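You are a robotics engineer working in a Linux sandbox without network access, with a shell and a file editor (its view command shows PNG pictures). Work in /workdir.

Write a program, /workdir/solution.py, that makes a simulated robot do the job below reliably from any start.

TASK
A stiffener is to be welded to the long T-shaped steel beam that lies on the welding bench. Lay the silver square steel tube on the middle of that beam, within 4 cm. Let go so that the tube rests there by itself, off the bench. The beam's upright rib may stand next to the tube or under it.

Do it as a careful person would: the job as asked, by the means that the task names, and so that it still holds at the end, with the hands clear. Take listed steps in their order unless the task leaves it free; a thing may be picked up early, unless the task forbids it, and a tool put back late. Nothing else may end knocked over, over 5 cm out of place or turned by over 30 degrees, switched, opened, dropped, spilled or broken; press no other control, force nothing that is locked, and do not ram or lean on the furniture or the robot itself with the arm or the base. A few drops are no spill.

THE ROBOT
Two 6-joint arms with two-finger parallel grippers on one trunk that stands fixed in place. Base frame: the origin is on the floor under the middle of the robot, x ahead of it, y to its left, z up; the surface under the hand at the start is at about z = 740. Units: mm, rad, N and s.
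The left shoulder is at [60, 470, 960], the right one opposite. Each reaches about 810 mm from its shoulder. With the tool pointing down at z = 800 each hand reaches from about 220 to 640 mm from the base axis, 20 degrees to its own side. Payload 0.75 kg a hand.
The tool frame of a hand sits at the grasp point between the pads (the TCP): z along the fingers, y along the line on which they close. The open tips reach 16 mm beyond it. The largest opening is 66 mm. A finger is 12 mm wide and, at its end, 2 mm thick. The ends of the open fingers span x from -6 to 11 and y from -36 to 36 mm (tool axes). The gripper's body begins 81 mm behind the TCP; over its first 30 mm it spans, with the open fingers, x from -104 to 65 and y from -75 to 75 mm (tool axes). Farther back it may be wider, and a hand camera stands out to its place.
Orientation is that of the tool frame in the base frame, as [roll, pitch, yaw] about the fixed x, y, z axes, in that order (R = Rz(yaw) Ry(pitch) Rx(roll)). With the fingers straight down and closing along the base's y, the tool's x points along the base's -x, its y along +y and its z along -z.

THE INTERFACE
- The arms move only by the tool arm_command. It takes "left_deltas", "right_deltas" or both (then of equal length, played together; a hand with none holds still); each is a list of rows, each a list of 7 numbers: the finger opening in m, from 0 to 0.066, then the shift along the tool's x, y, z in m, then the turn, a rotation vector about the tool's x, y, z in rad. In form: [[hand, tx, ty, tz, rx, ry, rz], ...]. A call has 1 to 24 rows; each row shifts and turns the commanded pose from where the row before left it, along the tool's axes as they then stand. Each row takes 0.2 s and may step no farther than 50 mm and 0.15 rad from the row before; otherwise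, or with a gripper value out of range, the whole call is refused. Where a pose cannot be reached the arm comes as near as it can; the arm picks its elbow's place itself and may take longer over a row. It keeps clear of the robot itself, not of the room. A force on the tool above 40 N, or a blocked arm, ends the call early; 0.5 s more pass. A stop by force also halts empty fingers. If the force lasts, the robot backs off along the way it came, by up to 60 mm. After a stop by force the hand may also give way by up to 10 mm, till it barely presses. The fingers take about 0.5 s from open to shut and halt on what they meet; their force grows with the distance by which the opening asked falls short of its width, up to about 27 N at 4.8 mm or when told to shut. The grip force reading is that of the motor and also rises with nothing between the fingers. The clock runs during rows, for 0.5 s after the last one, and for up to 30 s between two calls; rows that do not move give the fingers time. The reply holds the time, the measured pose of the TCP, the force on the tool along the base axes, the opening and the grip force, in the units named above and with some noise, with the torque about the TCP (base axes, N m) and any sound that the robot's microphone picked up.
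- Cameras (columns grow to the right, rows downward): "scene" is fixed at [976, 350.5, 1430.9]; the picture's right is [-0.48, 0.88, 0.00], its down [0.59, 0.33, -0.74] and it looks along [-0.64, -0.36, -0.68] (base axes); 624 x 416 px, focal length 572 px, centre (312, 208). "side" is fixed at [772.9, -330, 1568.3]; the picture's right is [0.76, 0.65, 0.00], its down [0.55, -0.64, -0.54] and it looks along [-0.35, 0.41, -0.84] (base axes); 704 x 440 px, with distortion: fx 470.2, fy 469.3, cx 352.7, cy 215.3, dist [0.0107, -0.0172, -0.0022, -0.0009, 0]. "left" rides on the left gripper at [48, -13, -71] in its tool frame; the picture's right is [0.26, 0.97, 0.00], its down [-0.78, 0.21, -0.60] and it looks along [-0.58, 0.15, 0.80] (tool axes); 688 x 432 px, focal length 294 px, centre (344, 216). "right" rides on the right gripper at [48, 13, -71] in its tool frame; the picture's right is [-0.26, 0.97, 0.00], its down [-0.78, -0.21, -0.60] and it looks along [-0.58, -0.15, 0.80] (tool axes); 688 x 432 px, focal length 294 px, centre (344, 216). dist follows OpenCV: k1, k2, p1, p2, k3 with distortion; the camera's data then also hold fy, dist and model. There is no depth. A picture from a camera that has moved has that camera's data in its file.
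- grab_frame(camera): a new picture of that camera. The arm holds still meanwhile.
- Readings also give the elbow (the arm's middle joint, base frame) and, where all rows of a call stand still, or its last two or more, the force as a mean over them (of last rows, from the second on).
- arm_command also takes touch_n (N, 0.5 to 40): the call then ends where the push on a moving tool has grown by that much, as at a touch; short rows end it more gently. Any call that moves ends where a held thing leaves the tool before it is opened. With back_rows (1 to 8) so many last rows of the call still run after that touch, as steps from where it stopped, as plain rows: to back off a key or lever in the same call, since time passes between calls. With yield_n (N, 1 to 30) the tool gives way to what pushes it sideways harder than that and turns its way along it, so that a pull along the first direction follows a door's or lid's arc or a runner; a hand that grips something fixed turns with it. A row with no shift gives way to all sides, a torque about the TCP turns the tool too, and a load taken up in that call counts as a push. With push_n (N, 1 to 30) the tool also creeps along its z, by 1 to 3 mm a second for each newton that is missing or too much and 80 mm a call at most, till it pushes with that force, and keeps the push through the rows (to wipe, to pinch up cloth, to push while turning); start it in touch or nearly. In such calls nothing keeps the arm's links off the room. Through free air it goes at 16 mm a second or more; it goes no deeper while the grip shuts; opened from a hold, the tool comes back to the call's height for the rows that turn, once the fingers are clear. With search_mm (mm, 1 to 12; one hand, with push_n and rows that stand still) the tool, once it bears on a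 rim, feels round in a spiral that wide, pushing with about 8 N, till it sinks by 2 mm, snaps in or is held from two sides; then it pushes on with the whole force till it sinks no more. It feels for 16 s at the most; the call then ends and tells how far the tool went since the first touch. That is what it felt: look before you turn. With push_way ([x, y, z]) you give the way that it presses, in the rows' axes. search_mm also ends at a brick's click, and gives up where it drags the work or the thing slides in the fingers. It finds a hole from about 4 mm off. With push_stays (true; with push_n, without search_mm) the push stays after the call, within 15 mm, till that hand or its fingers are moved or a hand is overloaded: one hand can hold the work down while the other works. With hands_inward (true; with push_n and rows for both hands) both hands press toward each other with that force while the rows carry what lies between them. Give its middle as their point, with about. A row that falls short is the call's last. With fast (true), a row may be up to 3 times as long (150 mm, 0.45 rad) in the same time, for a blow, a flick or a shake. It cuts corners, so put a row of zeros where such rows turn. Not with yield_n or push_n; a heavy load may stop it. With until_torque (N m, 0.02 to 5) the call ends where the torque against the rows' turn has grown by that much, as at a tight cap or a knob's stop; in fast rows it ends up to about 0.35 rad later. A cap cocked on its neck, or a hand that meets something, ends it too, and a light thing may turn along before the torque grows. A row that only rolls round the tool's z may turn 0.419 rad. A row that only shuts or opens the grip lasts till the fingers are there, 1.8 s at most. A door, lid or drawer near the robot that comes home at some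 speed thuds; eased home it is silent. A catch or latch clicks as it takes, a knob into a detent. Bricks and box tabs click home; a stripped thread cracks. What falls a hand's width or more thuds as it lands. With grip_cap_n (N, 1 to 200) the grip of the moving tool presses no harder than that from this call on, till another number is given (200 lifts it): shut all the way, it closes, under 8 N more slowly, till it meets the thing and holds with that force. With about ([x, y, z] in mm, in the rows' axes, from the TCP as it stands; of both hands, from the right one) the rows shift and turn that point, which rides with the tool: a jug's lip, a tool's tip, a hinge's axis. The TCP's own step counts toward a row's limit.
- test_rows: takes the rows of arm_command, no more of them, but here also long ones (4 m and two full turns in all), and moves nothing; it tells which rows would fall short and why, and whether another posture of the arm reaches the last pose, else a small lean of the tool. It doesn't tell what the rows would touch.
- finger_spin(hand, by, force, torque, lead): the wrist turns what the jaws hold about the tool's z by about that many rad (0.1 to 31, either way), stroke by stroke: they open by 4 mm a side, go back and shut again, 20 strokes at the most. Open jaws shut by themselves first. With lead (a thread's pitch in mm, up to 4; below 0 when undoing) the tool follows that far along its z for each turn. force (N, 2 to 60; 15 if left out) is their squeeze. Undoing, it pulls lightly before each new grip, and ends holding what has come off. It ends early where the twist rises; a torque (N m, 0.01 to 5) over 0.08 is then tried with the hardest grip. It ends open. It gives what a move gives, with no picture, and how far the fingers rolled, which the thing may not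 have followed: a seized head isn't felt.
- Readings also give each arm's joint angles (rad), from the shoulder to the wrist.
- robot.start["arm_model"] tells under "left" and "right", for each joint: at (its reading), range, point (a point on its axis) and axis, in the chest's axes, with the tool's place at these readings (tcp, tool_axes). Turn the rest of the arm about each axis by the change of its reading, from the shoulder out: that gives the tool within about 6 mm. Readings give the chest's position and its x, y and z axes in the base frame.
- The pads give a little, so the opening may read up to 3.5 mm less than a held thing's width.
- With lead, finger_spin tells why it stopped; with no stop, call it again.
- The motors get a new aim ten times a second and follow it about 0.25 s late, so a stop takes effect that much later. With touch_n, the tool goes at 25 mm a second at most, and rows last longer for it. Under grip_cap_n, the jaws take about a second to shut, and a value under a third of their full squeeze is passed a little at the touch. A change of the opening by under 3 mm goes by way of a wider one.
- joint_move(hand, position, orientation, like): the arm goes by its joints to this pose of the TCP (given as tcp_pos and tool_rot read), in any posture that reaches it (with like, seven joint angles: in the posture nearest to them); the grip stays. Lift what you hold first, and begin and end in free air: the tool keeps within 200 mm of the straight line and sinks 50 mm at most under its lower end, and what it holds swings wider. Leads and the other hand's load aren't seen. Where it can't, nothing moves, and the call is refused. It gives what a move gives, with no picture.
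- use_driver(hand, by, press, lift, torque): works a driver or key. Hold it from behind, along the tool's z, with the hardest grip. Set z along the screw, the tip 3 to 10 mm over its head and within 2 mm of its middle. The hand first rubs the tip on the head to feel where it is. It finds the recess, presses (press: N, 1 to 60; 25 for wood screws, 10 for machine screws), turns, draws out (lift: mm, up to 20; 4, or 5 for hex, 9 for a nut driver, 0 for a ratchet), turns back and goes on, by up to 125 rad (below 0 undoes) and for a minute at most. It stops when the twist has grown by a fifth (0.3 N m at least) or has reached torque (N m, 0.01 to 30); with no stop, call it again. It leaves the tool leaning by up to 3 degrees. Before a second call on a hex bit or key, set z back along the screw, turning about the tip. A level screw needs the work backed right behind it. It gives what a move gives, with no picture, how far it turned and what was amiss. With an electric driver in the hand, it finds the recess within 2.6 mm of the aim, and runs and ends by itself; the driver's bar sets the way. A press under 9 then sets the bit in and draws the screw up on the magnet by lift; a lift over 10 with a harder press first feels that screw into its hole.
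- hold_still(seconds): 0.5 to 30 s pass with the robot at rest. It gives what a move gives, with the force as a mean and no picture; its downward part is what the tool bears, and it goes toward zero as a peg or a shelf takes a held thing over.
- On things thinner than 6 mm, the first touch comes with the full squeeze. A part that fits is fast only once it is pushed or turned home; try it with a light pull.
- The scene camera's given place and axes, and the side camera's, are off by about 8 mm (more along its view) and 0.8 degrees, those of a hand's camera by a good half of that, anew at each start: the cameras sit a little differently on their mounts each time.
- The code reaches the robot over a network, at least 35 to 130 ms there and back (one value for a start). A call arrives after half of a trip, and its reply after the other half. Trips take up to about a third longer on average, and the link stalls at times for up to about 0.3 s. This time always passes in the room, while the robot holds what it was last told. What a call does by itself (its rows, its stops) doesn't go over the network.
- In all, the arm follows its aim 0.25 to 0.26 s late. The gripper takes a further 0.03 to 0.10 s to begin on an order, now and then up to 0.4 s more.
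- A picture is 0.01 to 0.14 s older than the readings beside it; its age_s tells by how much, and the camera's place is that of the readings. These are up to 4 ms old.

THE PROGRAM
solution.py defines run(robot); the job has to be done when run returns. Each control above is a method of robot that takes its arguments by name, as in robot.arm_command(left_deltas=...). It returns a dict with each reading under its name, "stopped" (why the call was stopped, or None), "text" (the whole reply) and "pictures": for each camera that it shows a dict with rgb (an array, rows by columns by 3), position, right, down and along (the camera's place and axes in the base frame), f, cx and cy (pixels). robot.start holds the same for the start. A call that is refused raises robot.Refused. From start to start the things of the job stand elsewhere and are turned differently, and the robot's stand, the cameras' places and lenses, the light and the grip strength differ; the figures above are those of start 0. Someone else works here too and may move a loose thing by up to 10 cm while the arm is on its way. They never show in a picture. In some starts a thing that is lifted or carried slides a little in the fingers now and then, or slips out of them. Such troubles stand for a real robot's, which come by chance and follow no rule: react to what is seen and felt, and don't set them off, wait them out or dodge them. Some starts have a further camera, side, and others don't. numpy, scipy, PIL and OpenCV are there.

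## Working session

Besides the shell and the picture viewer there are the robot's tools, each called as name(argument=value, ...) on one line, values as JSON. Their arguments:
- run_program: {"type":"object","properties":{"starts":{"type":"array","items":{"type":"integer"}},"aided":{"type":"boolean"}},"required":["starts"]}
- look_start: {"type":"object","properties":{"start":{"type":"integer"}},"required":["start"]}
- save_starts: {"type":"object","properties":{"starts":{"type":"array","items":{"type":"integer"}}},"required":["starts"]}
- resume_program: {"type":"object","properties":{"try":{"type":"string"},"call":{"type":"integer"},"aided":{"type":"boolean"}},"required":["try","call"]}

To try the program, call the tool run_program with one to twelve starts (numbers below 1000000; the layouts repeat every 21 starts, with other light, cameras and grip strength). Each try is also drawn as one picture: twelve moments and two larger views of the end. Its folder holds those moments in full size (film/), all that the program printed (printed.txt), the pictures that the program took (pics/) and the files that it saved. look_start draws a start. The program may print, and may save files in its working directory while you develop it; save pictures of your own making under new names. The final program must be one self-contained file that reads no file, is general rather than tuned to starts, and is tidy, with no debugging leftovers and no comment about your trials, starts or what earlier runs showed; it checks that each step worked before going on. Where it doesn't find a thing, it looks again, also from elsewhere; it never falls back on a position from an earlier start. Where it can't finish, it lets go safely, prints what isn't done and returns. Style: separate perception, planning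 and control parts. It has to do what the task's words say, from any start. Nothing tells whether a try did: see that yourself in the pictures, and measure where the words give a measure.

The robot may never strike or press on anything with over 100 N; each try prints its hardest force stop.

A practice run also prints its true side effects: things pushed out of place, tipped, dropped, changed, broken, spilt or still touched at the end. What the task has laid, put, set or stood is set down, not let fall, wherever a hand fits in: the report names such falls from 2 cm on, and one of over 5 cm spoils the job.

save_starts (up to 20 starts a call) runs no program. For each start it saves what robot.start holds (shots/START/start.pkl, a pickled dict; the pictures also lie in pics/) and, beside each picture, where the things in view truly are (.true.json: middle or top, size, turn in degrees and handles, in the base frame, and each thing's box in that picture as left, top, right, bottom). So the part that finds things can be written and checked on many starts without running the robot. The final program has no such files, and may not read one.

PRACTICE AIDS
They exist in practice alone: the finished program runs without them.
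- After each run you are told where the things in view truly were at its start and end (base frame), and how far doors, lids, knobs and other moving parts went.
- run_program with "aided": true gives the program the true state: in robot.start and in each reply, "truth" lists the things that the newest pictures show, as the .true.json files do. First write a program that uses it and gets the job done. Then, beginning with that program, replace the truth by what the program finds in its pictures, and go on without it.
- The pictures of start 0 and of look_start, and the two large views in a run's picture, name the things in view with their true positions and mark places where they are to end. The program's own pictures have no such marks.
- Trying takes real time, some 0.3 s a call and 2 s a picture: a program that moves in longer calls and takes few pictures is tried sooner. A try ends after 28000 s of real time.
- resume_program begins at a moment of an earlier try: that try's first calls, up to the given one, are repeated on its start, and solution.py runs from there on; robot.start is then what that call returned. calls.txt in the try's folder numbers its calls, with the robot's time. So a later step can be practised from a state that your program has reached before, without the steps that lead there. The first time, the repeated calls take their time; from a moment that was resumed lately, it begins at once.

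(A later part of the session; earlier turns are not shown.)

View /tmp/m.png

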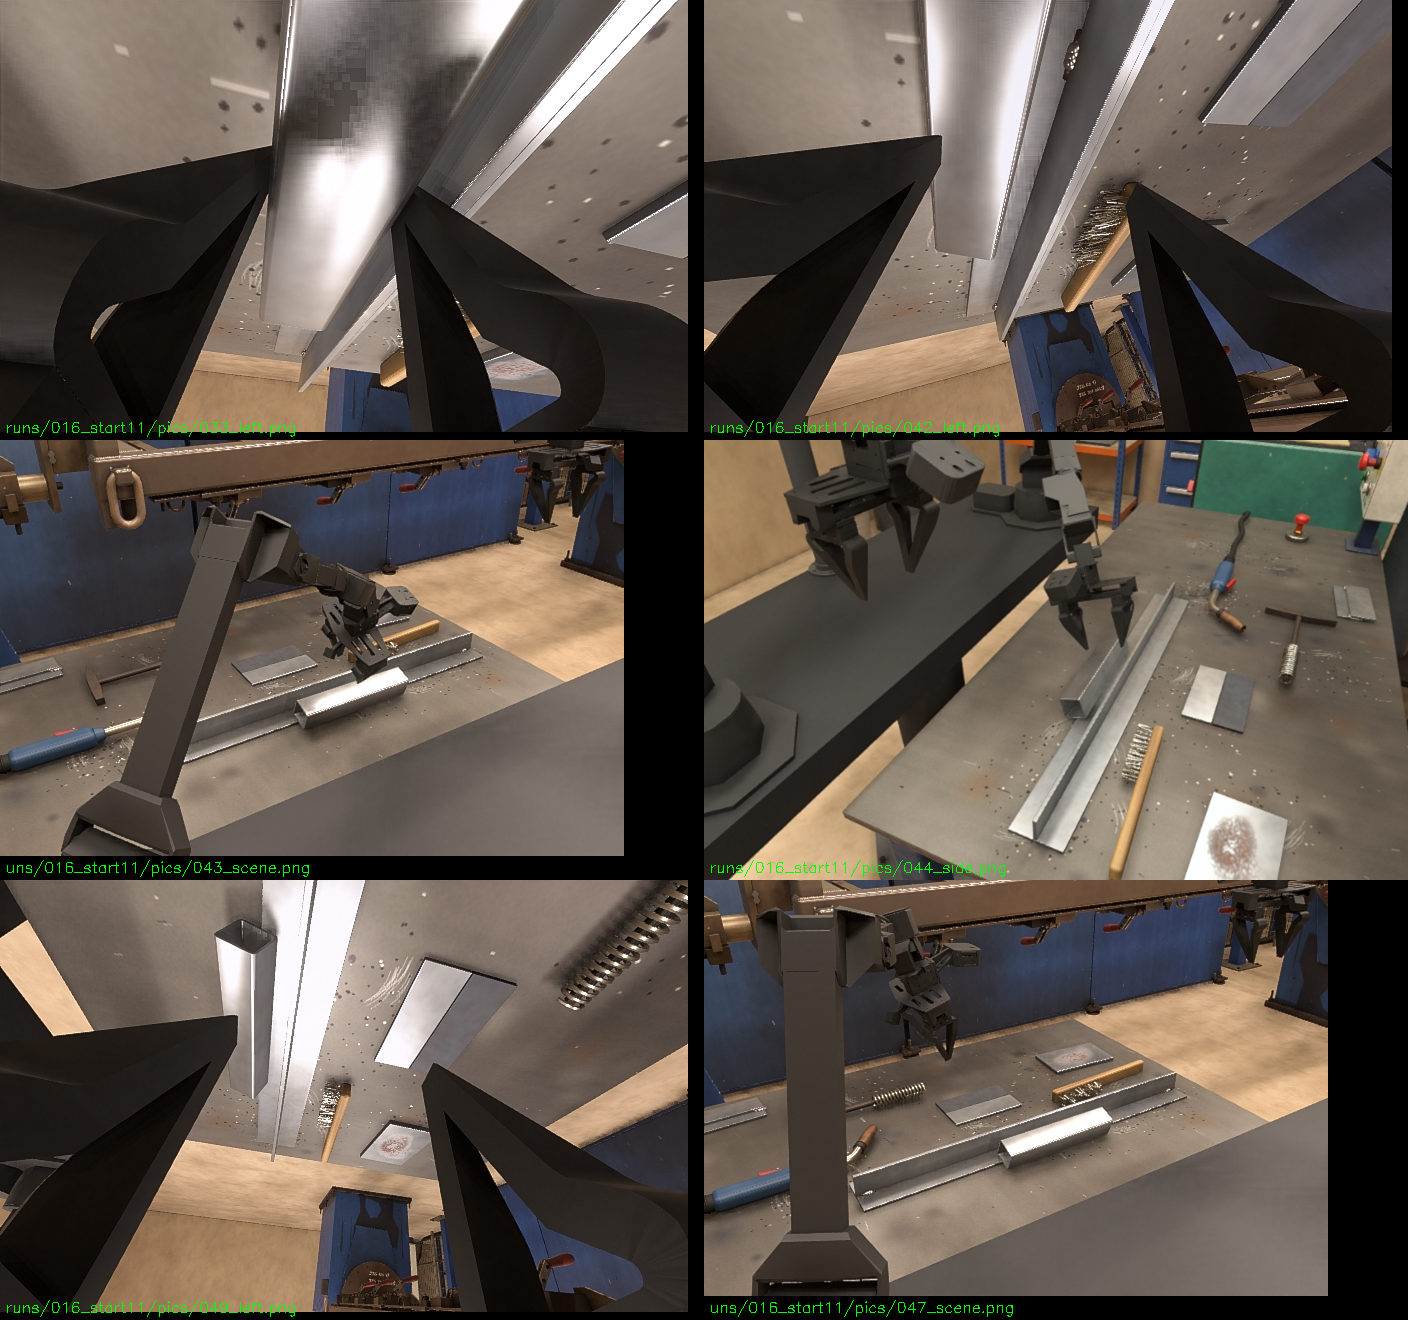

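```bash
cd /workdir && wc -l main.py && sed -n 1,420p main.py
```

```text
1275 main.py
"""Lays the square steel tube on the middle of the T-beam's flange, against the rib.

Perception fits edge models of the two parts to the pictures and estimates the errors of the cameras and of
the hands along with them. Planning turns the parts' poses into tool poses. Control moves the soft arms and
checks each step. Units are mm and rad.
"""
import contextlib
import copy

import cv2
import numpy as np
from scipy.ndimage import gaussian_filter, map_coordinates
from scipy.spatial.transform import Rotation

BENCH_Z = 740.0
TUBE_LENGTH, TUBE_SIDE, TUBE_CORNER = 220.0, 40.0, 4.0
BEAM_LENGTH, BEAM_WIDTH, BEAM_HEIGHT, PLATE = 700.0, 80.0, 46.0, 6.0
HANDS = ("left", "right")
UP = np.array([0.0, 0.0, 1.0])
DEG = np.pi / 180


# ------------------------------------------------------------------ geometry

def turn(rotvec):
    return Rotation.from_rotvec(rotvec).as_matrix()


def rotvec_of(matrix):
    return Rotation.from_matrix(matrix).as_rotvec()


def from_rpy(rpy):
    return Rotation.from_euler("xyz", rpy).as_matrix()


def unit(v):
    return v / np.maximum(np.linalg.norm(v, axis=-1, keepdims=True), 1e-9)


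class Pose:
    """A frame: origin p and axes R (columns)."""

    def __init__(self, p, R):
        self.p, self.R = np.asarray(p, float), R

    @staticmethod
    def of(six):
        return Pose(six[:3], from_rpy(six[3:]))

    def six(self):
        return np.r_[self.p, Rotation.from_matrix(self.R).as_euler("xyz")]

    def __matmul__(self, other):
        return Pose(self.p + self.R @ other.p, self.R @ other.R)

    def inverse(self):
        return Pose(-self.R.T @ self.p, self.R.T)

    def __call__(self, points):
        return points @ self.R.T + self.p

    def shifted(self, offset):
        return Pose(self.p + offset, self.R)


def level(point, way):
    """Frame at point with x along the horizontal part of way and z up."""
    x = unit(np.asarray(way, float) * [1, 1, 0])
    return Pose(point, np.column_stack([x, np.cross(UP, x), UP]))


# ------------------------------------------------------------------ perception

class Picture:
    """One camera picture, reduced to sub-pixel edge points that can be looked up by direction.

    balls are rows of centre and radius that enclose the arms.
    """

    BINS = 16

    def __init__(self, name, data, balls):
        self.name = name
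        axes = np.column_stack([data["right"], data["down"], data["along"]])
        self.pose = Pose(data["position"], Rotation.from_matrix(axes).as_matrix())
        self.focal = np.array([data["f"], data.get("fy", data["f"])])
        self.centre = np.array([data["cx"], data["cy"]]) - 0.5
        rgb = np.ascontiguousarray(data["rgb"])
        if data.get("dist") is not None:
            lens = np.diag([*self.focal, 1.0])
            lens[:2, 2] = self.centre
            rgb = cv2.undistort(rgb, lens, np.asarray(data["dist"], float))
        self.rgb = rgb
        self.grey = cv2.cvtColor(rgb, cv2.COLOR_RGB2GRAY)
        self.size = np.array(self.grey.shape[::-1])
        self.clear = self._clear_of_robot()
        if name not in HANDS:
            self.clear &= self._clear_of_balls(balls)
        self._index_edges(*self._find_edges())

    def _clear_of_robot(self):
        """The robot is far darker than the bench and the steel."""
        smooth = cv2.GaussianBlur(self.grey, (0, 0), 1.0)
        dark = (smooth < 0.42 * np.percentile(smooth, 80)).astype(np.uint8)
        dark = cv2.morphologyEx(dark, cv2.MORPH_OPEN, np.ones((5, 5), np.uint8))
        count, labels, stats, _ = cv2.connectedComponentsWithStats(dark)
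        large = stats[:, cv2.CC_STAT_AREA] > 2500
        large[0] = False
        return cv2.dilate(large[labels].astype(np.uint8), np.ones((5, 5), np.uint8)) == 0

    def _clear_of_balls(self, balls):
        covered, centres = np.zeros(self.grey.shape, np.uint8), self.pose.inverse()(balls[:, :3])
        for pixel, depth, radius in zip(self.project(centres), centres[:, 2], balls[:, 3]):
            if depth > 2 * radius:
                cv2.circle(covered, tuple(map(int, pixel)), int(radius * self.focal[0] / depth), 1, -1)
        return covered == 0

    def _find_edges(self):
        rgb = self.rgb.astype(np.float32)
        layers = [rgb.mean(axis=2), 0.7 * (rgb[..., 0] - rgb[..., 2])]
        x, y = np.meshgrid(np.arange(-7, 8.0), np.arange(-7, 8.0))
        responses = []
        for angle in np.arange(self.BINS) * np.pi / self.BINS:
            across = x * np.cos(angle) + y * np.sin(angle)
            along = y * np.cos(angle) - x * np.sin(angle)
            kernel = across * np.exp(-0.5 * ((across / 0.85) ** 2 + (along / 2.8) ** 2))
            kernel /= (kernel * across).sum()
            responses.append(np.hypot(*[cv2.filter2D(layer, -1, kernel) for layer in layers]))
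        responses = np.array(responses)
        bins, size = responses.argmax(axis=0), responses.max(axis=0)
        noise = max(np.median(size), 0.45)
        rows, cols = np.nonzero(size > 2.2 * noise)
        bins, peak = bins[rows, cols], size[rows, cols]
        normal = np.column_stack([np.cos(bins * np.pi / self.BINS), np.sin(bins * np.pi / self.BINS)])
        before, after = [map_coordinates(responses, [bins, rows + s * normal[:, 1], cols + s * normal[:, 0]],
                                         order=1, mode="nearest") for s in (-1, 1)]
        local = np.hypot(*[sum(gaussian_filter(layer, 0.85, order=order)[rows, cols] * normal[:, axis]
                               for axis, order in enumerate([(0, 1), (1, 0)])) for layer in layers])
        straight = (local > 0.6 * peak) & (local < 1.5 * peak)
        ridge = (peak > before) & (peak >= after) & straight
        offset = 0.5 * (before - after) / np.minimum(before + after - 2 * peak, -1e-6)
        points = np.column_stack([cols, rows]) + normal * offset[:, None]
        return rows[ridge], cols[ridge], bins[ridge], points[ridge], (peak / (peak + 3 * noise))[ridge]

    def _index_edges(self, rows, cols, bins, points, strength):
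        self.edges = rows, cols, bins, points, strength
        self.edge_points = np.vstack([points, [-1e4, -1e4]]).astype(np.float32)
        self.edge_strength = np.append(strength, 0).astype(np.float32)
        self.nearest = np.full((self.BINS, *self.grey.shape), -1, np.int32)
        for k in range(self.BINS):
            chosen = np.nonzero((bins - k + 1) % self.BINS <= 2)[0]
            if len(chosen):
                blank = np.ones(self.grey.shape, np.uint8)
                blank[rows[chosen], cols[chosen]] = 0
                _, labels = cv2.distanceTransformWithLabels(blank, cv2.DIST_L2, 5, labelType=cv2.DIST_LABEL_PIXEL)
                self.nearest[k] = chosen[labels - 1]

    def robot_outline(self):
        """The same picture with only the edges where the dark robot borders on something lighter."""
        outline = copy.copy(self)
        blocked = (~self.clear).astype(np.uint8)
        border = (blocked > 0) & (cv2.erode(blocked, np.ones((9, 9), np.uint8)) == 0)
        keep = border[self.edges[0], self.edges[1]]
        outline._index_edges(*[values[keep] for values in self.edges])
        outline.clear = np.ones_like(self.clear)
        return outline

    def masked(self, pixels, radius):
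        """The same picture with the surroundings of these pixels left out."""
        marks = np.zeros(self.grey.shape, np.uint8)
        marks[self._index(pixels)] = 1
        other = copy.copy(self)
        other.clear = self.clear & (cv2.dilate(marks, np.ones((2 * radius + 1,) * 2, np.uint8)) == 0)
        return other

    def coloured(self, pixels):
        rgb = self.rgb[self._index(pixels)].astype(float)
        return np.ptp(rgb, axis=-1) > 0.42 * rgb.max(axis=-1) + 5

    def project(self, points):
        """Pixels of points given in the camera's frame."""
        return points[..., :2] / np.maximum(points[..., 2:], 1.0) * self.focal + self.centre

    def rays(self, pixels):
        """Lines of sight through pixels, in the camera's frame."""
        flat = (pixels - self.centre) / self.focal
        return np.concatenate([flat, np.ones_like(flat[..., :1])], axis=-1)

    def _index(self, pixels):
        index = np.clip(np.rint(pixels), 0, self.size - 1).astype(np.int32)
        return index[..., 1], index[..., 0]

    def inside(self, pixels):
        return ((pixels > 3) & (pixels < self.size - 4)).all(axis=-1)

    def shows(self, pixels):
        return self.inside(pixels) & self.clear[self._index(pixels)]

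    def match(self, pixels, normals):
        """Offset along the normal to the nearest edge of like direction, its distance and its strength."""
        bins = np.rint(np.arctan2(normals[..., 1], normals[..., 0]) * self.BINS / np.pi).astype(int) % self.BINS
        index = self.nearest[(bins, *self._index(pixels))]
        delta = self.edge_points[index] - pixels
        across = delta[..., 0] * normals[..., 0] + delta[..., 1] * normals[..., 1]
        along = delta[..., 0] * normals[..., 1] - delta[..., 1] * normals[..., 0]
        return across, np.hypot(across, np.maximum(np.abs(along) - 1, 0)), self.edge_strength[index]


class Shape:
    """A part as straight edges (for matching) and boxes (for hiding), in its own frame: x along, z up."""

    boxes = ()

    def edges(self, eye):
        """List of (start, end, weight) as seen from eye."""
        raise NotImplementedError

    def hides(self, points, eye):
        hidden = np.zeros(len(points), bool)
        way = eye - points
        way = np.where(np.abs(way) < 1e-6, 1e-6, way)
        for low, high in self.boxes:
            a, b = (np.asarray(low) - points) / way, (np.asarray(high) - points) / way
            enter, leave = np.minimum(a, b).max(axis=1), np.maximum(a, b).min(axis=1)
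            hidden |= (enter < leave) & (leave > 0) & (enter < 1)
        return hidden

    def outline(self, eye, spacing):
        """Visible points on the edges, with their directions, weights and edge numbers."""
        parts = []
        for number, (start, end, weight) in enumerate(self.edges(eye)):
            start, way = np.asarray(start, float), np.subtract(end, start)
            count = max(2, int(np.linalg.norm(way) / spacing))
            share = (np.arange(count)[:, None] + 0.5) / count
            parts.append(np.hstack([start + share * way, np.tile([*unit(way), weight, number], (count, 1))]))
        table = np.vstack(parts)
        table = table[~self.hides(table[:, :3], eye)]
        return table[:, :3], table[:, 3:6], table[:, 6], table[:, 7].astype(int)


class Tube(Shape):
    name = "tube"
    length, width, rest_z = TUBE_LENGTH, TUBE_SIDE, BENCH_Z + TUBE_SIDE / 2
    boxes = [(-half, half) for half in np.array([TUBE_LENGTH, TUBE_SIDE, TUBE_SIDE]) / 2
             - [[0.3, 0.5, TUBE_CORNER], [0.3, TUBE_CORNER, 0.5]]]

    def edges(self, eye):
        x, h = TUBE_LENGTH / 2, TUBE_SIDE / 2
        flat = h - TUBE_CORNER
        edges = []
        for sy, sz in ((1, 1), (1, -1), (-1, 1), (-1, -1)):
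            corner, outward = np.array([sy, sz]) * flat, unit(np.array([sy, sz], float))
            faces_seen = int(eye[1] * sy > h) + int(eye[2] * sz > h)
            if faces_seen == 1:
                sight = unit(corner - eye[1:])
                rim = np.array([sight[1], -sight[0]])
                outward = rim * np.sign(rim @ outward)
            if faces_seen:
                y, z = corner + TUBE_CORNER * outward
                edges.append(((-x, y, z), (x, y, z), 1.0 if faces_seen == 1 else 0.6))
        for end in (-x, x):
            for s in (-h, h):
                edges.append(((end, -flat, s), (end, flat, s), 2.0))
                edges.append(((end, s, -flat), (end, s, flat), 2.0))
        return edges


class Beam(Shape):
    name = "beam"
    length, width, rest_z = BEAM_LENGTH, BEAM_WIDTH, BENCH_Z
    boxes = [((-BEAM_LENGTH / 2 + 0.2, -w / 2 + 0.2, 0.2), (BEAM_LENGTH / 2 - 0.2, w / 2 - 0.2, h - 0.2))
             for w, h in ((BEAM_WIDTH, PLATE), (PLATE, BEAM_HEIGHT))]

    def edges(self, eye):
        x, w, r = BEAM_LENGTH / 2, BEAM_WIDTH / 2, PLATE / 2
        section = [(-w, 0), (-w, PLATE), (-r, PLATE), (-r, BEAM_HEIGHT),
                   (r, BEAM_HEIGHT), (r, PLATE), (w, PLATE), (w, 0)]
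        edges = [((-x, y, z), (x, y, z), 1.0) for y, z in section if z > 0 or eye[1] * np.sign(y) > 2 * w]
        for end in (-x, x):
            for i in (1, 2, 4, 5):
                edges.append(((end, *section[i]), (end, *section[i + 1]), 2.0))
        return edges


TUBE, BEAM = Tube(), Beam()


def sample_outline(picture, camera, shape, pose, blockers=(), pixel_step=6.0):
    """Outline points of a part that the picture shows, evenly spread in pixels."""
    points, ways, weights, numbers = shape.outline(pose.inverse()(camera.p), 1.0)
    to_camera = camera.inverse() @ pose
    pixels = picture.project(to_camera(points))
    tangents = picture.project(to_camera(points + ways)) - pixels
    keep = (to_camera(points)[:, 2] > 15) & picture.shows(pixels)
    for other, other_pose in blockers:
        back = other_pose.inverse()
        keep &= ~other.hides(back(pose(points)), back(camera.p))
    travelled = np.cumsum(np.linalg.norm(tangents, axis=1) * weights * keep) // pixel_step
    keep &= np.diff(travelled, prepend=0) > 0
    return points[keep], unit(tangents[keep] @ [[0, 1], [-1, 0]]), numbers[keep]


def closeness(distance, strength, width):
    return strength * np.exp(-0.5 * (distance / width) ** 2)


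class EdgeFit:
    """Best explanation of a picture's edges by a model with a Gaussian prior on its state.

    model(state) gives (locate, normals, edge numbers, pixels per mm); locate(state) gives pixels.
    """

    UNMATCHED = 0.3
    EVIDENCE = 0.35

    def __init__(self, picture, model, mean, cov, tries=3000):
        self.picture, self.model, self.prior = picture, model, mean
        self.random = np.random.default_rng(0)
        values, vectors = np.linalg.eigh(cov)
        self.root = (vectors * np.sqrt(np.maximum(values, 0)))[:, values > 1e-12]
        size = self.root.shape[1]
        self._linearise(np.zeros(size))
        guesses = self.random.normal(size=(tries, size)) * self.random.uniform(0.3, 1.4, (tries, 1))
        spread = np.median(np.linalg.norm(self.normal_jacobian, axis=1)) if len(self.pixels) else 1.0
        width = float(np.clip(spread / 4, 2.0, 7.0))
        guesses = guesses[np.argsort(-self._merit(guesses, width))[:tries // 25]]
        guesses = self._settle(guesses, np.geomspace(1.5 * width, 1.5, 7))
        best = max((self._polish(z) for z in self._distinct(guesses, 3)), key=lambda pair: pair[0])[1]
        self.merit, best = self._polish(best)
        self._linearise(best)
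        self.mean = self.prior + self.root @ best
        self.cov = self.root @ np.linalg.inv(self._system(best[None], 1.5)[0][0]) @ self.root.T
        self.surprise = float(best @ best)
        _, distance, strength = picture.match(self.pixels, self.normals)
        self.support = closeness(distance, strength, self.tolerance)

    def _linearise(self, z):
        state = self.prior + self.root @ z
        locate, self.normals, self.numbers, scale = self.model(state)
        self.origin, self.pixels = z, locate(state)
        self.jacobian = np.stack([(locate(state + 1e-3 * way) - self.pixels) / 1e-3 for way in self.root.T], axis=-1)
        self.normal_jacobian = np.einsum("ni,nid->nd", self.normals, self.jacobian)
        _, edge, count = np.unique(self.numbers, return_inverse=True, return_counts=True)
        self.tolerance = np.hypot(1.0, 0.5 * scale)
        self.information = 1 / (np.hypot(0.5, 0.4 * scale) ** 2 * np.maximum(count[edge] / 2, 2))

    def _pixels(self, zs):
        moved = (zs - self.origin) @ self.jacobian.reshape(-1, len(self.origin)).T
        return (self.pixels + moved.reshape(len(zs), -1, 2)).astype(np.float32)

    def _merit(self, zs, width=0.0):
        pixels = self._pixels(zs)
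        _, distance, strength = self.picture.match(pixels, self.normals)
        gain = closeness(distance, strength, np.maximum(width, self.tolerance)) - self.UNMATCHED
        return self.EVIDENCE * (gain * self.picture.shows(pixels)).sum(axis=1) - 0.5 * (zs ** 2).sum(axis=1)

    def _system(self, zs, width):
        pixels = self._pixels(zs)
        across, distance, strength = self.picture.match(pixels, self.normals)
        weight = closeness(distance, strength, np.maximum(width, 1.3 * self.tolerance))
        weight = weight * self.picture.shows(pixels) * self.information
        weighted = self.normal_jacobian.T * weight[:, None, :]
        return weighted @ self.normal_jacobian + np.eye(zs.shape[1]), (weighted @ across[..., None])[..., 0] - zs

    def _settle(self, zs, widths):
        for width in widths:
            matrix, gradient = self._system(zs, width)
            zs = zs + np.linalg.solve(matrix, gradient[..., None])[..., 0]
        return zs[np.argsort(-self._merit(zs))]

    def _distinct(self, zs, count):
        chosen = []
        for z in zs:
            if len(chosen) < count and all(np.abs(self.normal_jacobian @ (z - c)).max(initial=0) > 5 for c in chosen):
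                chosen.append(z)
        return chosen

    def _polish(self, z):
        """Shakes a solution by a few pixels, so that it can leave a neighbouring parallel edge."""
        self._linearise(z)
        stiffness = self.normal_jacobian.T @ self.normal_jacobian / max(len(self.pixels), 1) / 2.0 ** 2
        shake = np.linalg.cholesky(np.linalg.inv(stiffness + np.eye(len(z))))
        zs = z + (self.random.normal(size=(50, len(z))) * np.linspace(0, 1.3, 50)[:, None]) @ shake.T
        z = self._settle(zs, (3.0, 2.5, 2.0, 1.5, 1.5, 1.5))[0]
        return float(self._merit(z[None])[0]), z


FINGER_OUTLINES = np.array([[(14.4, -8.3, -10), (8, 0, 16), (-2.4, 0, 16), (-5.3, 0, -10)],
                            [(14.2, 8.2, -10), (8, 0, 16), (-2.4, 0, 16), (-7.6, 0, -10)]])


def calibrate_mount(picture, mount, opening):
    """Corrects a hand camera's pose in the tool frame by the outline of the two fingers."""
    corners = FINGER_OUTLINES + np.array([[[0, -opening / 2, 0]], [[0, opening / 2, 0]]])
    corners = corners * [1, -np.sign(mount.p[1]), 1]
    starts, ways = corners[:, :3].reshape(-1, 3), np.diff(corners, axis=1).reshape(-1, 3)
    shares = np.linspace(0.12, 0.88, 14)[:, None]
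    points = (starts[:, None] + shares * ways[:, None]).reshape(-1, 3)
    numbers = np.repeat(np.arange(len(starts)), len(shares))
    silhouette = picture.robot_outline()

    def corrected(state):
        return Pose(mount.p + state[:3], mount.R @ turn(state[3:]))

    def locate(state, where=points):
        return picture.project(corrected(state).inverse()(where))

    def model(state):
        tangents = locate(state, points + unit(ways)[numbers]) - locate(state)
        return locate, unit(tangents @ [[0, 1], [-1, 0]]), numbers, np.zeros(len(points))

    fit = EdgeFit(silhouette, model, np.zeros(6), np.diag([4.0] * 3 + [0.4 * DEG] * 3) ** 2)
    return (corrected(fit.mean), fit.support.mean())


def propose(picture, camera, shape, count):
    """Poses on the bench at which a part would explain long straight edges of the picture, best first."""
    found = cv2.createLineSegmentDetector(cv2.LSD_REFINE_STD, 0.8, 0.6, 1.0).detect(picture.grey)[0]
    segments = np.zeros((0, 2, 2)) if found is None else found.reshape(-1, 2, 2).astype(float)
```

```bash
cd /workdir && sed -n 420,860p main.py
```

```text
    segments = np.zeros((0, 2, 2)) if found is None else found.reshape(-1, 2, 2).astype(float)
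    lengths = np.linalg.norm(segments[:, 1] - segments[:, 0], axis=1)
    eye, back = camera.p, camera.inverse()
    anchors = ([(y, z) for y in (-19, 19) for z in (-19, 19)] if shape is TUBE
               else [(-40, PLATE), (40, PLATE), (0, BEAM_HEIGHT)])
    scored, used = [], 0
    for segment in segments[np.argsort(-lengths)][:int((lengths > 14).sum())]:
        rays = picture.rays(segment) @ camera.R.T
        if used >= 120 or rays[:, 2].max() > -0.1:
            continue
        for number, (y, z) in enumerate(anchors):
            ends = eye + rays * ((shape.rest_z + z - eye[2]) / rays[:, 2:])
            span, middle = np.linalg.norm(ends[1] - ends[0]), ends.mean(axis=0)
            if not (0.12 * shape.length < span < 1.15 * shape.length and in_work_area(middle, shape.length / 2)):
                break
            used += number == 0
            way = unit(ends[1] - ends[0])
            axes = np.column_stack([way, np.cross(UP, way), UP])
            pose = Pose(middle - axes @ [0, y, z], axes)
            slack = max(shape.length - span, 0) / 2 + 10
            shifts = np.arange(-slack, slack, 4.0)[:, None] * way
            points, ways, weights, _ = shape.outline(pose.inverse()(eye), shape.length / 24)
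            placed = pose(points) + shifts[:, None]
            pixels = picture.project(back(placed))
            tangents = picture.project(back(placed + ways @ axes.T)) - pixels
            _, distance, strength = picture.match(pixels, unit(tangents @ [[0, 1], [-1, 0]]))
            gain = (closeness(distance, strength, 1.8) - EdgeFit.UNMATCHED) * picture.shows(pixels)
            scores = gain @ weights / weights.sum() - 0.6 * picture.coloured(pixels).mean(axis=1)
            best = pose.shifted(shifts[scores.argmax()])
            if in_work_area(best.p):
                scored.append((scores.max(), best))
    chosen = []
    for score, pose in sorted(scored, key=lambda pair: -pair[0]):
        if len(chosen) < count and not any(same_place(pose, other, 15, 5 * DEG) for _, other in chosen):
            chosen.append((score, pose))
    return chosen


def in_work_area(point, margin=0.0):
    return 150 - margin < point[0] < 800 + margin and abs(point[1]) < 600 + margin


def same_place(a, b, distance, angle):
    return np.linalg.norm((a.p - b.p)[:2]) < distance and abs(a.R[:, 0] @ b.R[:, 0]) > np.cos(angle)


STILL, MOVED, LOST = "still", "moved", "lost"


class Scene:
    """Joint Gaussian estimate of the parts' poses and of each camera's error.

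    Every block has six numbers, a shift and a turn. A hand's block is the error of its tool pose; a held
    tube's block is its pose in the tool frame.
    """

    BLOCKS = ("tube", "beam", "scene", "side", "left", "right")
    LARGE_CHANGE = 15.0

    def __init__(self, start):
        self.state, self.cov = np.zeros(6 * len(self.BLOCKS)), np.zeros((6 * len(self.BLOCKS),) * 2)
        self.known, self.doubted, self.holder = set(), [], None
        self.given_mount, self.mount, self.last_read = {}, {}, {}
        for name in ("scene", "side"):
            self.loosen(name, 7.0, 0.7 * DEG)
        for hand in HANDS:
            self.loosen(hand, 4.0, 3.5 * DEG)
            self.last_read[hand] = Pose(start[hand + "_tcp_pos"], from_rpy(start[hand + "_tool_rot"]))

    def block(self, name):
        first = 6 * self.BLOCKS.index(name)
        return slice(first, first + 6)

    def loosen(self, name, shift, angle):
        block = self.block(name)
        self.cov[block, block] += np.diag(np.r_[np.ones(3) * shift, np.ones(3) * angle] ** 2)

    def assume(self, shape, pose, shift, angle):
        block = self.block(shape.name)
        self.state[block] = pose.six()
        self.cov[block, :] = self.cov[:, block] = 0
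        self.loosen(shape.name, shift, angle)
        self.known.add(shape)

    def assume_lying(self, shape, pose, shift=20.0, angle=3 * DEG):
        """The part lies about here: flat on the bench or, near the beam, perhaps on the flange or its edge."""
        unsure = shape is TUBE and self.overlaps_beam(pose)
        lying = level([*pose.p[:2], shape.rest_z + unsure * PLATE / 2], pose.R[:, 0])
        self.assume(shape, lying, np.array([shift, shift, unsure * PLATE / 2]),
                    np.array([unsure * 5 * DEG, unsure * 1 * DEG, angle]))

    def assume_on_flange(self, tube):
        """The hand has left the tube about here, and may have shifted the beam in doing so."""
        self.assume(TUBE, level([*tube.p[:2], TUBE.rest_z + PLATE], tube.R[:, 0]),
                    np.array([3.0, 3.0, 0.3]), np.array([0.5, 0.2, 1.5]) * DEG)
        self.disturb(BEAM)

    def overlaps_beam(self, tube):
        if BEAM not in self.known:
            return False
        middle_line = (self.pose(BEAM).inverse() @ tube)(np.outer(np.linspace(-0.5, 0.5, 9), [TUBE_LENGTH, 0, 0]))
        reach = np.array([BEAM_LENGTH, BEAM_WIDTH + TUBE_SIDE]) / 2
        return bool((np.abs(middle_line[:, :2]) < reach).all(axis=1).any())

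    def calibrate(self, picture, read, opening):
        hand = picture.name
        self.given_mount[hand] = read.inverse() @ picture.pose
        mount, support = calibrate_mount(picture, self.given_mount[hand], opening)
        self.mount[hand] = mount if support > 0.55 else self.given_mount[hand]
        return support > 0.55

    def true_tool(self, hand, read, state=None):
        error = (self.state if state is None else state)[self.block(hand)]
        return Pose(read.p + error[:3], read.R @ turn(error[3:]))

    def reading_for(self, hand, true):
        error = self.state[self.block(hand)]
        return Pose(true.p - error[:3], true.R @ turn(-error[3:]))

    def note_move(self, hand, read):
        """The error of the tool pose drifts as the arm's posture changes."""
        step = self.last_read[hand].inverse() @ read
        travel, swing = np.linalg.norm(step.p), np.linalg.norm(rotvec_of(step.R))
        self.loosen(hand, 0.6 + 0.012 * travel + 8.0 * swing, (0.4 + 0.004 * travel) * DEG + 0.05 * swing)
        self.last_read[hand] = read

    def note_contact(self, hand):
        """A touch takes up the play in the joints."""
        self.loosen(hand, 1.5, 1.0 * DEG)

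    def camera(self, picture, state=None):
        if picture.name in HANDS:
            read = picture.pose @ self.given_mount[picture.name].inverse()
            return self.true_tool(picture.name, read, state) @ self.mount[picture.name]
        error = (self.state if state is None else state)[self.block(picture.name)]
        return Pose(picture.pose.p + error[:3], picture.pose.R @ turn(error[3:]))

    def pose(self, shape, state=None):
        pose = Pose.of((self.state if state is None else state)[self.block(shape.name)])
        if shape is TUBE and self.holder:
            return self.true_tool(self.holder, self.last_read[self.holder], state) @ pose
        return pose

    def grip(self):
        return Pose.of(self.state[self.block("tube")])

    def take(self, hand):
        """The pads centre the tube and turn it parallel to themselves."""
        held = self.true_tool(hand, self.last_read[hand]).inverse() @ self.pose(TUBE)
        along = held.R[:, 0] * np.sign(held.R[0, 0])
        aligned = Pose.of(np.r_[held.p * [1, 0, 1], np.pi, -np.arcsin(along[2]), 0])
        self.assume(TUBE, aligned, np.array([3.0, 1.0, 2.0]), np.array([1.5, 2.0, 0.8]) * DEG)
        self.note_contact(hand)
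        self.holder = hand

    def release(self, on_flange=False):
        pose, hand, self.holder = self.pose(TUBE), self.holder, None
        self.note_contact(hand)
        if on_flange:
            self.assume_on_flange(pose)
        else:
            self.assume_lying(TUBE, pose, 15.0, 5 * DEG)
            self.disturb(BEAM)

    def disturb(self, shape):
        """The part has been touched and may have shifted a little."""
        shift, angle = (3.0, 1.5 * DEG) if shape is TUBE else (2.0, 0.2 * DEG)
        self.loosen(shape.name, np.array([shift, shift, 0]), np.array([0, 0, angle]))

    def doubt(self, shape):
        """Forgets the part; the next search tries this place last."""
        self.doubted.append((shape, self.pose(shape)))
        self.known.discard(shape)

    def _fit(self, picture, shapes, extra_cov=0.0):
        """Fits the parts to a picture without changing the estimate. Returns the fit and the parts it saw."""
        def model(state):
            camera, poses = self.camera(picture, state), {s: self.pose(s, state) for s in self.known}
            samples = [sample_outline(picture, camera, s, poses[s], [p for p in poses.items() if p[0] is not s])
                       for s in shapes]

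            def in_camera(other):
                back = self.camera(picture, other).inverse()
                return np.vstack([(back @ self.pose(s, other))(sample[0]) for s, sample in zip(shapes, samples)])

            numbers = np.concatenate([sample[2] + 100 * i for i, sample in enumerate(samples)])
            return (lambda other: picture.project(in_camera(other)), np.vstack([sample[1] for sample in samples]),
                    numbers, picture.focal[0] / in_camera(state)[:, 2])

        fit = EdgeFit(picture, model, self.state, self.cov + extra_cov)
        supports = [fit.support[fit.numbers // 100 == i] for i in range(len(shapes))]
        return fit, {s for s, support in zip(shapes, supports) if len(support) >= 25 and support.mean() >= 0.5}

    def _moved_cov(self, shape, picture):
        """Spread of a part that someone has shifted, that has slid in the fingers or tipped off the flange."""
        if shape is TUBE and self.holder:
            axes, shift, angle = np.eye(3), [15.0, 0.5, 7.0], [1.0, 8.0, 1.0]
        else:
            sees_ends = shape is TUBE or picture.name not in HANDS
            may_tip = shape is TUBE and self.overlaps_beam(self.pose(TUBE))
            axes = level(np.zeros(3), self.pose(shape).R[:, 0]).R
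            shift, angle = [45.0 * sees_ends, 8.0, 2.0 * may_tip], [12.0 * may_tip, 0.0, 700.0 / shape.length]
        cov, first = np.zeros_like(self.cov), self.block(shape.name).start
        cov[first:first + 3, first:first + 3] = axes @ np.diag(shift) ** 2 @ axes.T
        cov[first + 3:first + 6, first + 3:first + 6] = np.diag(np.array(angle) * DEG) ** 2
        return cov

    def track(self, picture, shapes, may_be_hidden=False):
        """Updates the estimate from a new picture; tells whether the parts are STILL, MOVED or LOST."""
        self._prepare(picture)
        if self.holder:
            self.loosen("tube", np.array([0.5, 0, 0.7]), np.array([0, 0.6, 0]) * DEG)
        still, seen = self._fit(picture, shapes)
        fit, result = still, STILL
        for shape in shapes:
            other, other_seen = self._fit(picture, shapes, self._moved_cov(shape, picture))
            ends = np.array([[-1, 0, 0], [1, 0, 0]]) * shape.length / 2
            change = self.pose(shape, other.mean)(ends) - self.pose(shape, still.mean)(ends)
            large = np.abs(change).max() > self.LARGE_CHANGE
            margin = 3.0 if large else 7.0  # small shifts are easily imagined
            if other.merit > max(still.merit + margin, fit.merit) and shape in other_seen:
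                fit, seen, result = other, other_seen, MOVED if large else STILL
        if seen == set(shapes):
            self.state, self.cov = fit.mean, fit.cov
            return result
        if may_be_hidden:
            return STILL
        for shape in set(shapes) - seen:
            self.doubt(shape)
        return LOST

    def _prepare(self, picture):
        if picture.name in HANDS:
            self.note_move(picture.name, picture.pose @ self.given_mount[picture.name].inverse())

    def find_missing(self, pictures):
        """Searches the pictures for the parts that are not known. Returns whether both are known then."""
        for shape in (BEAM, TUBE):
            for pose in [] if shape in self.known else self.candidates(shape, pictures)[:4]:
                self.assume_lying(shape, pose)
                if any([self._confirm(picture, shape) for picture in pictures]):
                    break
                self.known.discard(shape)
            if shape not in self.known:
                return False
        return True

    def _confirm(self, picture, shape):
        self._prepare(picture)
        fit, seen = self._fit(picture, (shape,))
        if seen:
            self.state, self.cov = fit.mean, fit.cov
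        return bool(seen)

    def candidates(self, shape, pictures):
        """Places on the bench where the part may lie, those first that several pictures agree on."""
        found = []
        for picture in pictures:
            camera = self.camera(picture)
            if shape is TUBE and BEAM in self.known:
                beam = self.pose(BEAM)
                points = BEAM.outline(beam.inverse()(camera.p), 1.0)[0]
                picture = picture.masked(picture.project(camera.inverse()(beam(points))), 2)
            found.append(propose(picture, camera, shape, 3))
        ranked = []
        for score, pose in (pair for pairs in found for pair in pairs):
            total = sum(max([s for s, other in pairs if same_place(pose, other, 35, 8 * DEG)], default=0)
                        for pairs in found)
            doubts = sum(part is shape and same_place(pose, other, 20, 8 * DEG) for part, other in self.doubted)
            if score > 0.12:
                ranked.append(((total + 0.1 * score) * 0.4 ** doubts, pose))
        chosen = []
        for _, pose in sorted(ranked, key=lambda pair: -pair[0]):
            if not any(same_place(pose, other, 35, 8 * DEG) for other in chosen):
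                chosen.append(pose)
        return chosen


# ------------------------------------------------------------------ planning

GRIP_DEPTH = 1.0          # TCP below the tube's top face
HOVER = 36.0              # TCP above that while lining up
CARRY_CLEARANCE = 13.0    # tube above the flange while it is carried
BESIDE = 85.0             # tube's middle from the rib's middle: before it moves over the flange,
TOUCH_DOWN = 41.0         # when it comes down on the flange with the finger well clear of the rib,
SET_DOWN = 33.0           # when it is let go with a finger between it and the rib,
SEATED = (TUBE_SIDE + PLATE) / 2  # and when it lies against the rib
ALONG_TOLERANCE = 15.0
FULL_OPENING = 66.0
FINGER_TIP, FINGER_EDGE = 16.0, -2.0  # in the tool frame: z of the tip, x of the edge away from the camera
RELEASE_SLANT = 0.6       # mm toward the rib for each mm that the opened fingers rise
PUSH_ROLL = 22 * DEG      # lifts one finger over the rib while the other pushes the tube
PUSH_DEPTH = 13.0         # pushing fingertip below the tube's top face
TUBE_WEIGHT = 5.0
POINTING_DOWN = np.diag([1.0, -1.0, -1.0])
LEANS = np.array([10, 14, 18, 23, 28]) * DEG
PICK, SEAT, SHIFT, DONE = "pick", "seat", "shift", "done"


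class Layout:
    """The tube's place relative to the beam, as seen from one shoulder.

    The beam's axis points to that shoulder's side, and outward is from the rib to the tube.
    """

    def __init__(self, tube, beam, shoulder):
        self.centre = beam.p
        self.axis = beam.R[:, 0] * np.copysign(1, beam.R[:, 0] @ (shoulder - beam.p))
        across = np.cross(UP, self.axis)
        self.outward = across * np.copysign(1, across @ (tube.p - beam.p))
        self.tube = level(tube.p, tube.R[:, 0] * np.copysign(1, tube.R[:, 0] @ self.axis))
        self.along = float(self.axis @ (tube.p - beam.p))
        self.out = float(self.outward @ (tube.p - beam.p))
        self.skew = float(np.arctan2(across @ self.tube.R[:, 0], self.axis @ self.tube.R[:, 0]))
        self.gap = self.out - SEATED

    def place(self, out, lift=0.0, along=0.0, skew=0.0):
        """Pose of a tube that is lift above the flange."""
        point = self.centre + self.outward * out + self.axis * along + UP * (PLATE + TUBE_SIDE / 2 + lift)
        return level(point, turn(UP * skew) @ self.axis)

    def pusher(self, lean, out, along, height=0.0):
        """Tool pose, rolled away from the rib, with the outer fingertip at this place, a little below the tube's top."""
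        frame = self.place(out, TUBE_SIDE / 2 - PUSH_DEPTH + height, along)
        side = np.sign(frame.R[:, 1] @ self.outward)
        axes = frame.R @ turn([-side * PUSH_ROLL, 0, 0]) @ turn([0, lean, 0]) @ POINTING_DOWN
        return Pose(frame.p - axes @ [FINGER_EDGE, -side * FULL_OPENING / 2, FINGER_TIP], axes)

    def next_step(self):
        if self.out > TOUCH_DOWN + 3.0 or abs(self.along) > (BEAM_LENGTH - TUBE_LENGTH) / 2:
            return PICK
        if self.gap > 3.0 or abs(self.skew) > 3 * DEG:
            return SEAT
        return SHIFT if abs(self.along) > ALONG_TOLERANCE else DONE

    def stroke(self):
        """First and last place (out, along) of the fingertip, for a push against the rib or from the tube's end."""
        if self.next_step() == SHIFT:
            return (SEATED + 3.0, self.along + TUBE_LENGTH / 2 + 14.0), (SEATED + 3.0, TUBE_LENGTH / 2)
        along = self.along + 2 * FINGER_EDGE
        return (self.out + TUBE_SIDE / 2 + 12.0, along), (SEATED + TUBE_SIDE / 2 - 4.0, along)

    def poses_needed(self, lean):
        """The tool poses of the next step; none if this shoulder is on the wrong side for it."""
        if self.next_step() == PICK:
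            return [tool_at(frame, lean, height) for frame in (self.tube, self.place(SET_DOWN)) for height in (0.0, HOVER)]
        if self.next_step() == SHIFT and self.along < 0:
            return []
        return [self.pusher(lean, *place, height) for place in self.stroke() for height in (0.0, HOVER)]

    def pick_opening(self):
        """As wide as the room between the tube and the rib allows."""
        return float(np.clip(TUBE_SIDE + self.gap - 2.0, TUBE_SIDE + 5.0, FULL_OPENING))

    def carry_path(self):
        """Tube poses from here to beside the beam's middle that keep its corners off the rib."""
        path = []
        for share in (0.25, 0.5, 0.75, 1.0):
            skew = self.skew * (1 - share)
            span = (TUBE_LENGTH * abs(np.sin(skew)) + TUBE_SIDE * np.cos(skew)) / 2
            out = max(self.out + share * (BESIDE - self.out), span + 30.0)
            path.append(self.place(out, CARRY_CLEARANCE, self.along * (1 - share), skew))
        return path


def tool_at(tube, lean, height=0.0, back=0.0):
    """Tool pose that closes across a level tube frame; the wrist leans along the tube's x, to spare reach."""
    point = tube.p + UP * (TUBE_SIDE / 2 - GRIP_DEPTH + height) + tube.R[:, 0] * back
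    return Pose(point, tube.R @ turn([0, lean, 0]) @ POINTING_DOWN)


def overview_of(tube, lean):
    """Tool pose from which the hand camera sees the whole tube and the beam."""
    return tool_at(tube, lean, height=190.0, back=140.0)


def parking_path(model, pose):
    """Up, then back to the arm's own side."""
    raised = Pose([*pose.p[:2], max(pose.p[2], BENCH_Z + 220.0)], pose.R)
    return raised, Pose([300.0, np.copysign(330.0, model.shoulder[1]), BENCH_Z + 340.0], model.tool.R)


def search_poses(model):
    """Tool poses from which a hand camera sweeps its side of the bench."""
    side = np.sign(model.shoulder[1])
    spots = [level([x, side * y, TUBE.rest_z], [0, side, 0]) for x, y in ((330, 200), (480, 200), (480, 0), (330, 0))]
    return [pose for pose in (overview_of(spot, LEANS[0]) for spot in spots) if model.reaches(pose)]


def choose_hand(models, tube, beam, preferred):
    """The hand for the next step, and the least lean with which its elbow stays well bent."""
    for least_bend in (0.95, 0.65, 0.35):
        options = []
        for hand, model in models.items():
            layout = Layout(tube, beam, model.shoulder)
            for rank, lean in enumerate(LEANS):
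                poses = layout.poses_needed(lean)
                if poses and all(model.reaches(pose, least_bend) for pose in poses):
                    options.append((rank - 2 * (hand == preferred), np.linalg.norm(tube.p - model.shoulder), hand, lean))
                    break
        if options:
            return min(options)[2:]
    return None


class ArmModel:
    """Kinematics of one arm in the base frame."""

    ELBOW = 2
    RADII = (55.0, 52.0, 45.0, 50.0, 45.0, 85.0, 35.0)  # at the joints from the shoulder on, the gripper, the TCP

    def __init__(self, start, hand):
        model = start["arm_model"][hand]
        chest = Pose(start["chest position"], Rotation.from_matrix(np.transpose(start["chest axes"])).as_matrix())
        self.joints = [i for i, axis in enumerate(model["axis"]) if any(axis)]
        self.home = np.array(model["at"])[self.joints]
        self.limits = np.array(model["range"])[self.joints]
        self.axes = unit(np.array(model["axis"])[self.joints]) @ chest.R.T
        self.pivots = chest(np.array(model["point"])[self.joints])
        self.tool = chest @ Pose(model["tcp"], Rotation.from_matrix(np.transpose(model["tool_axes"])).as_matrix())
        self.shoulder = self.pivots[1]

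    def _chain(self, angles):
        link, axes, pivots = Pose(np.zeros(3), np.eye(3)), [], []
        for axis, pivot, rotation in zip(self.axes, self.pivots, turn(self.axes * (angles - self.home)[:, None])):
            axes.append(link.R @ axis)
            pivots.append(link(pivot))
            link = link @ Pose(pivot - rotation @ pivot, rotation)
        return link @ self.tool, np.array(axes), np.array(pivots)

    def forward(self, angles):
        """Tool pose and Jacobian."""
        tool, axes, pivots = self._chain(angles)
        return tool, np.hstack([np.cross(axes, tool.p - pivots), axes]).T

    def balls(self, angles):
        """Rows of centre and radius that together enclose the arm."""
        tool, _, pivots = self._chain(angles)
        centres = np.vstack([pivots[1:], tool(np.array([[0, 0, -105.0], [0, 0, 0]]))])
        joints = np.column_stack([centres, self.RADII])
        return np.linspace(joints[:-1], joints[1:], 12).reshape(-1, 4)
```

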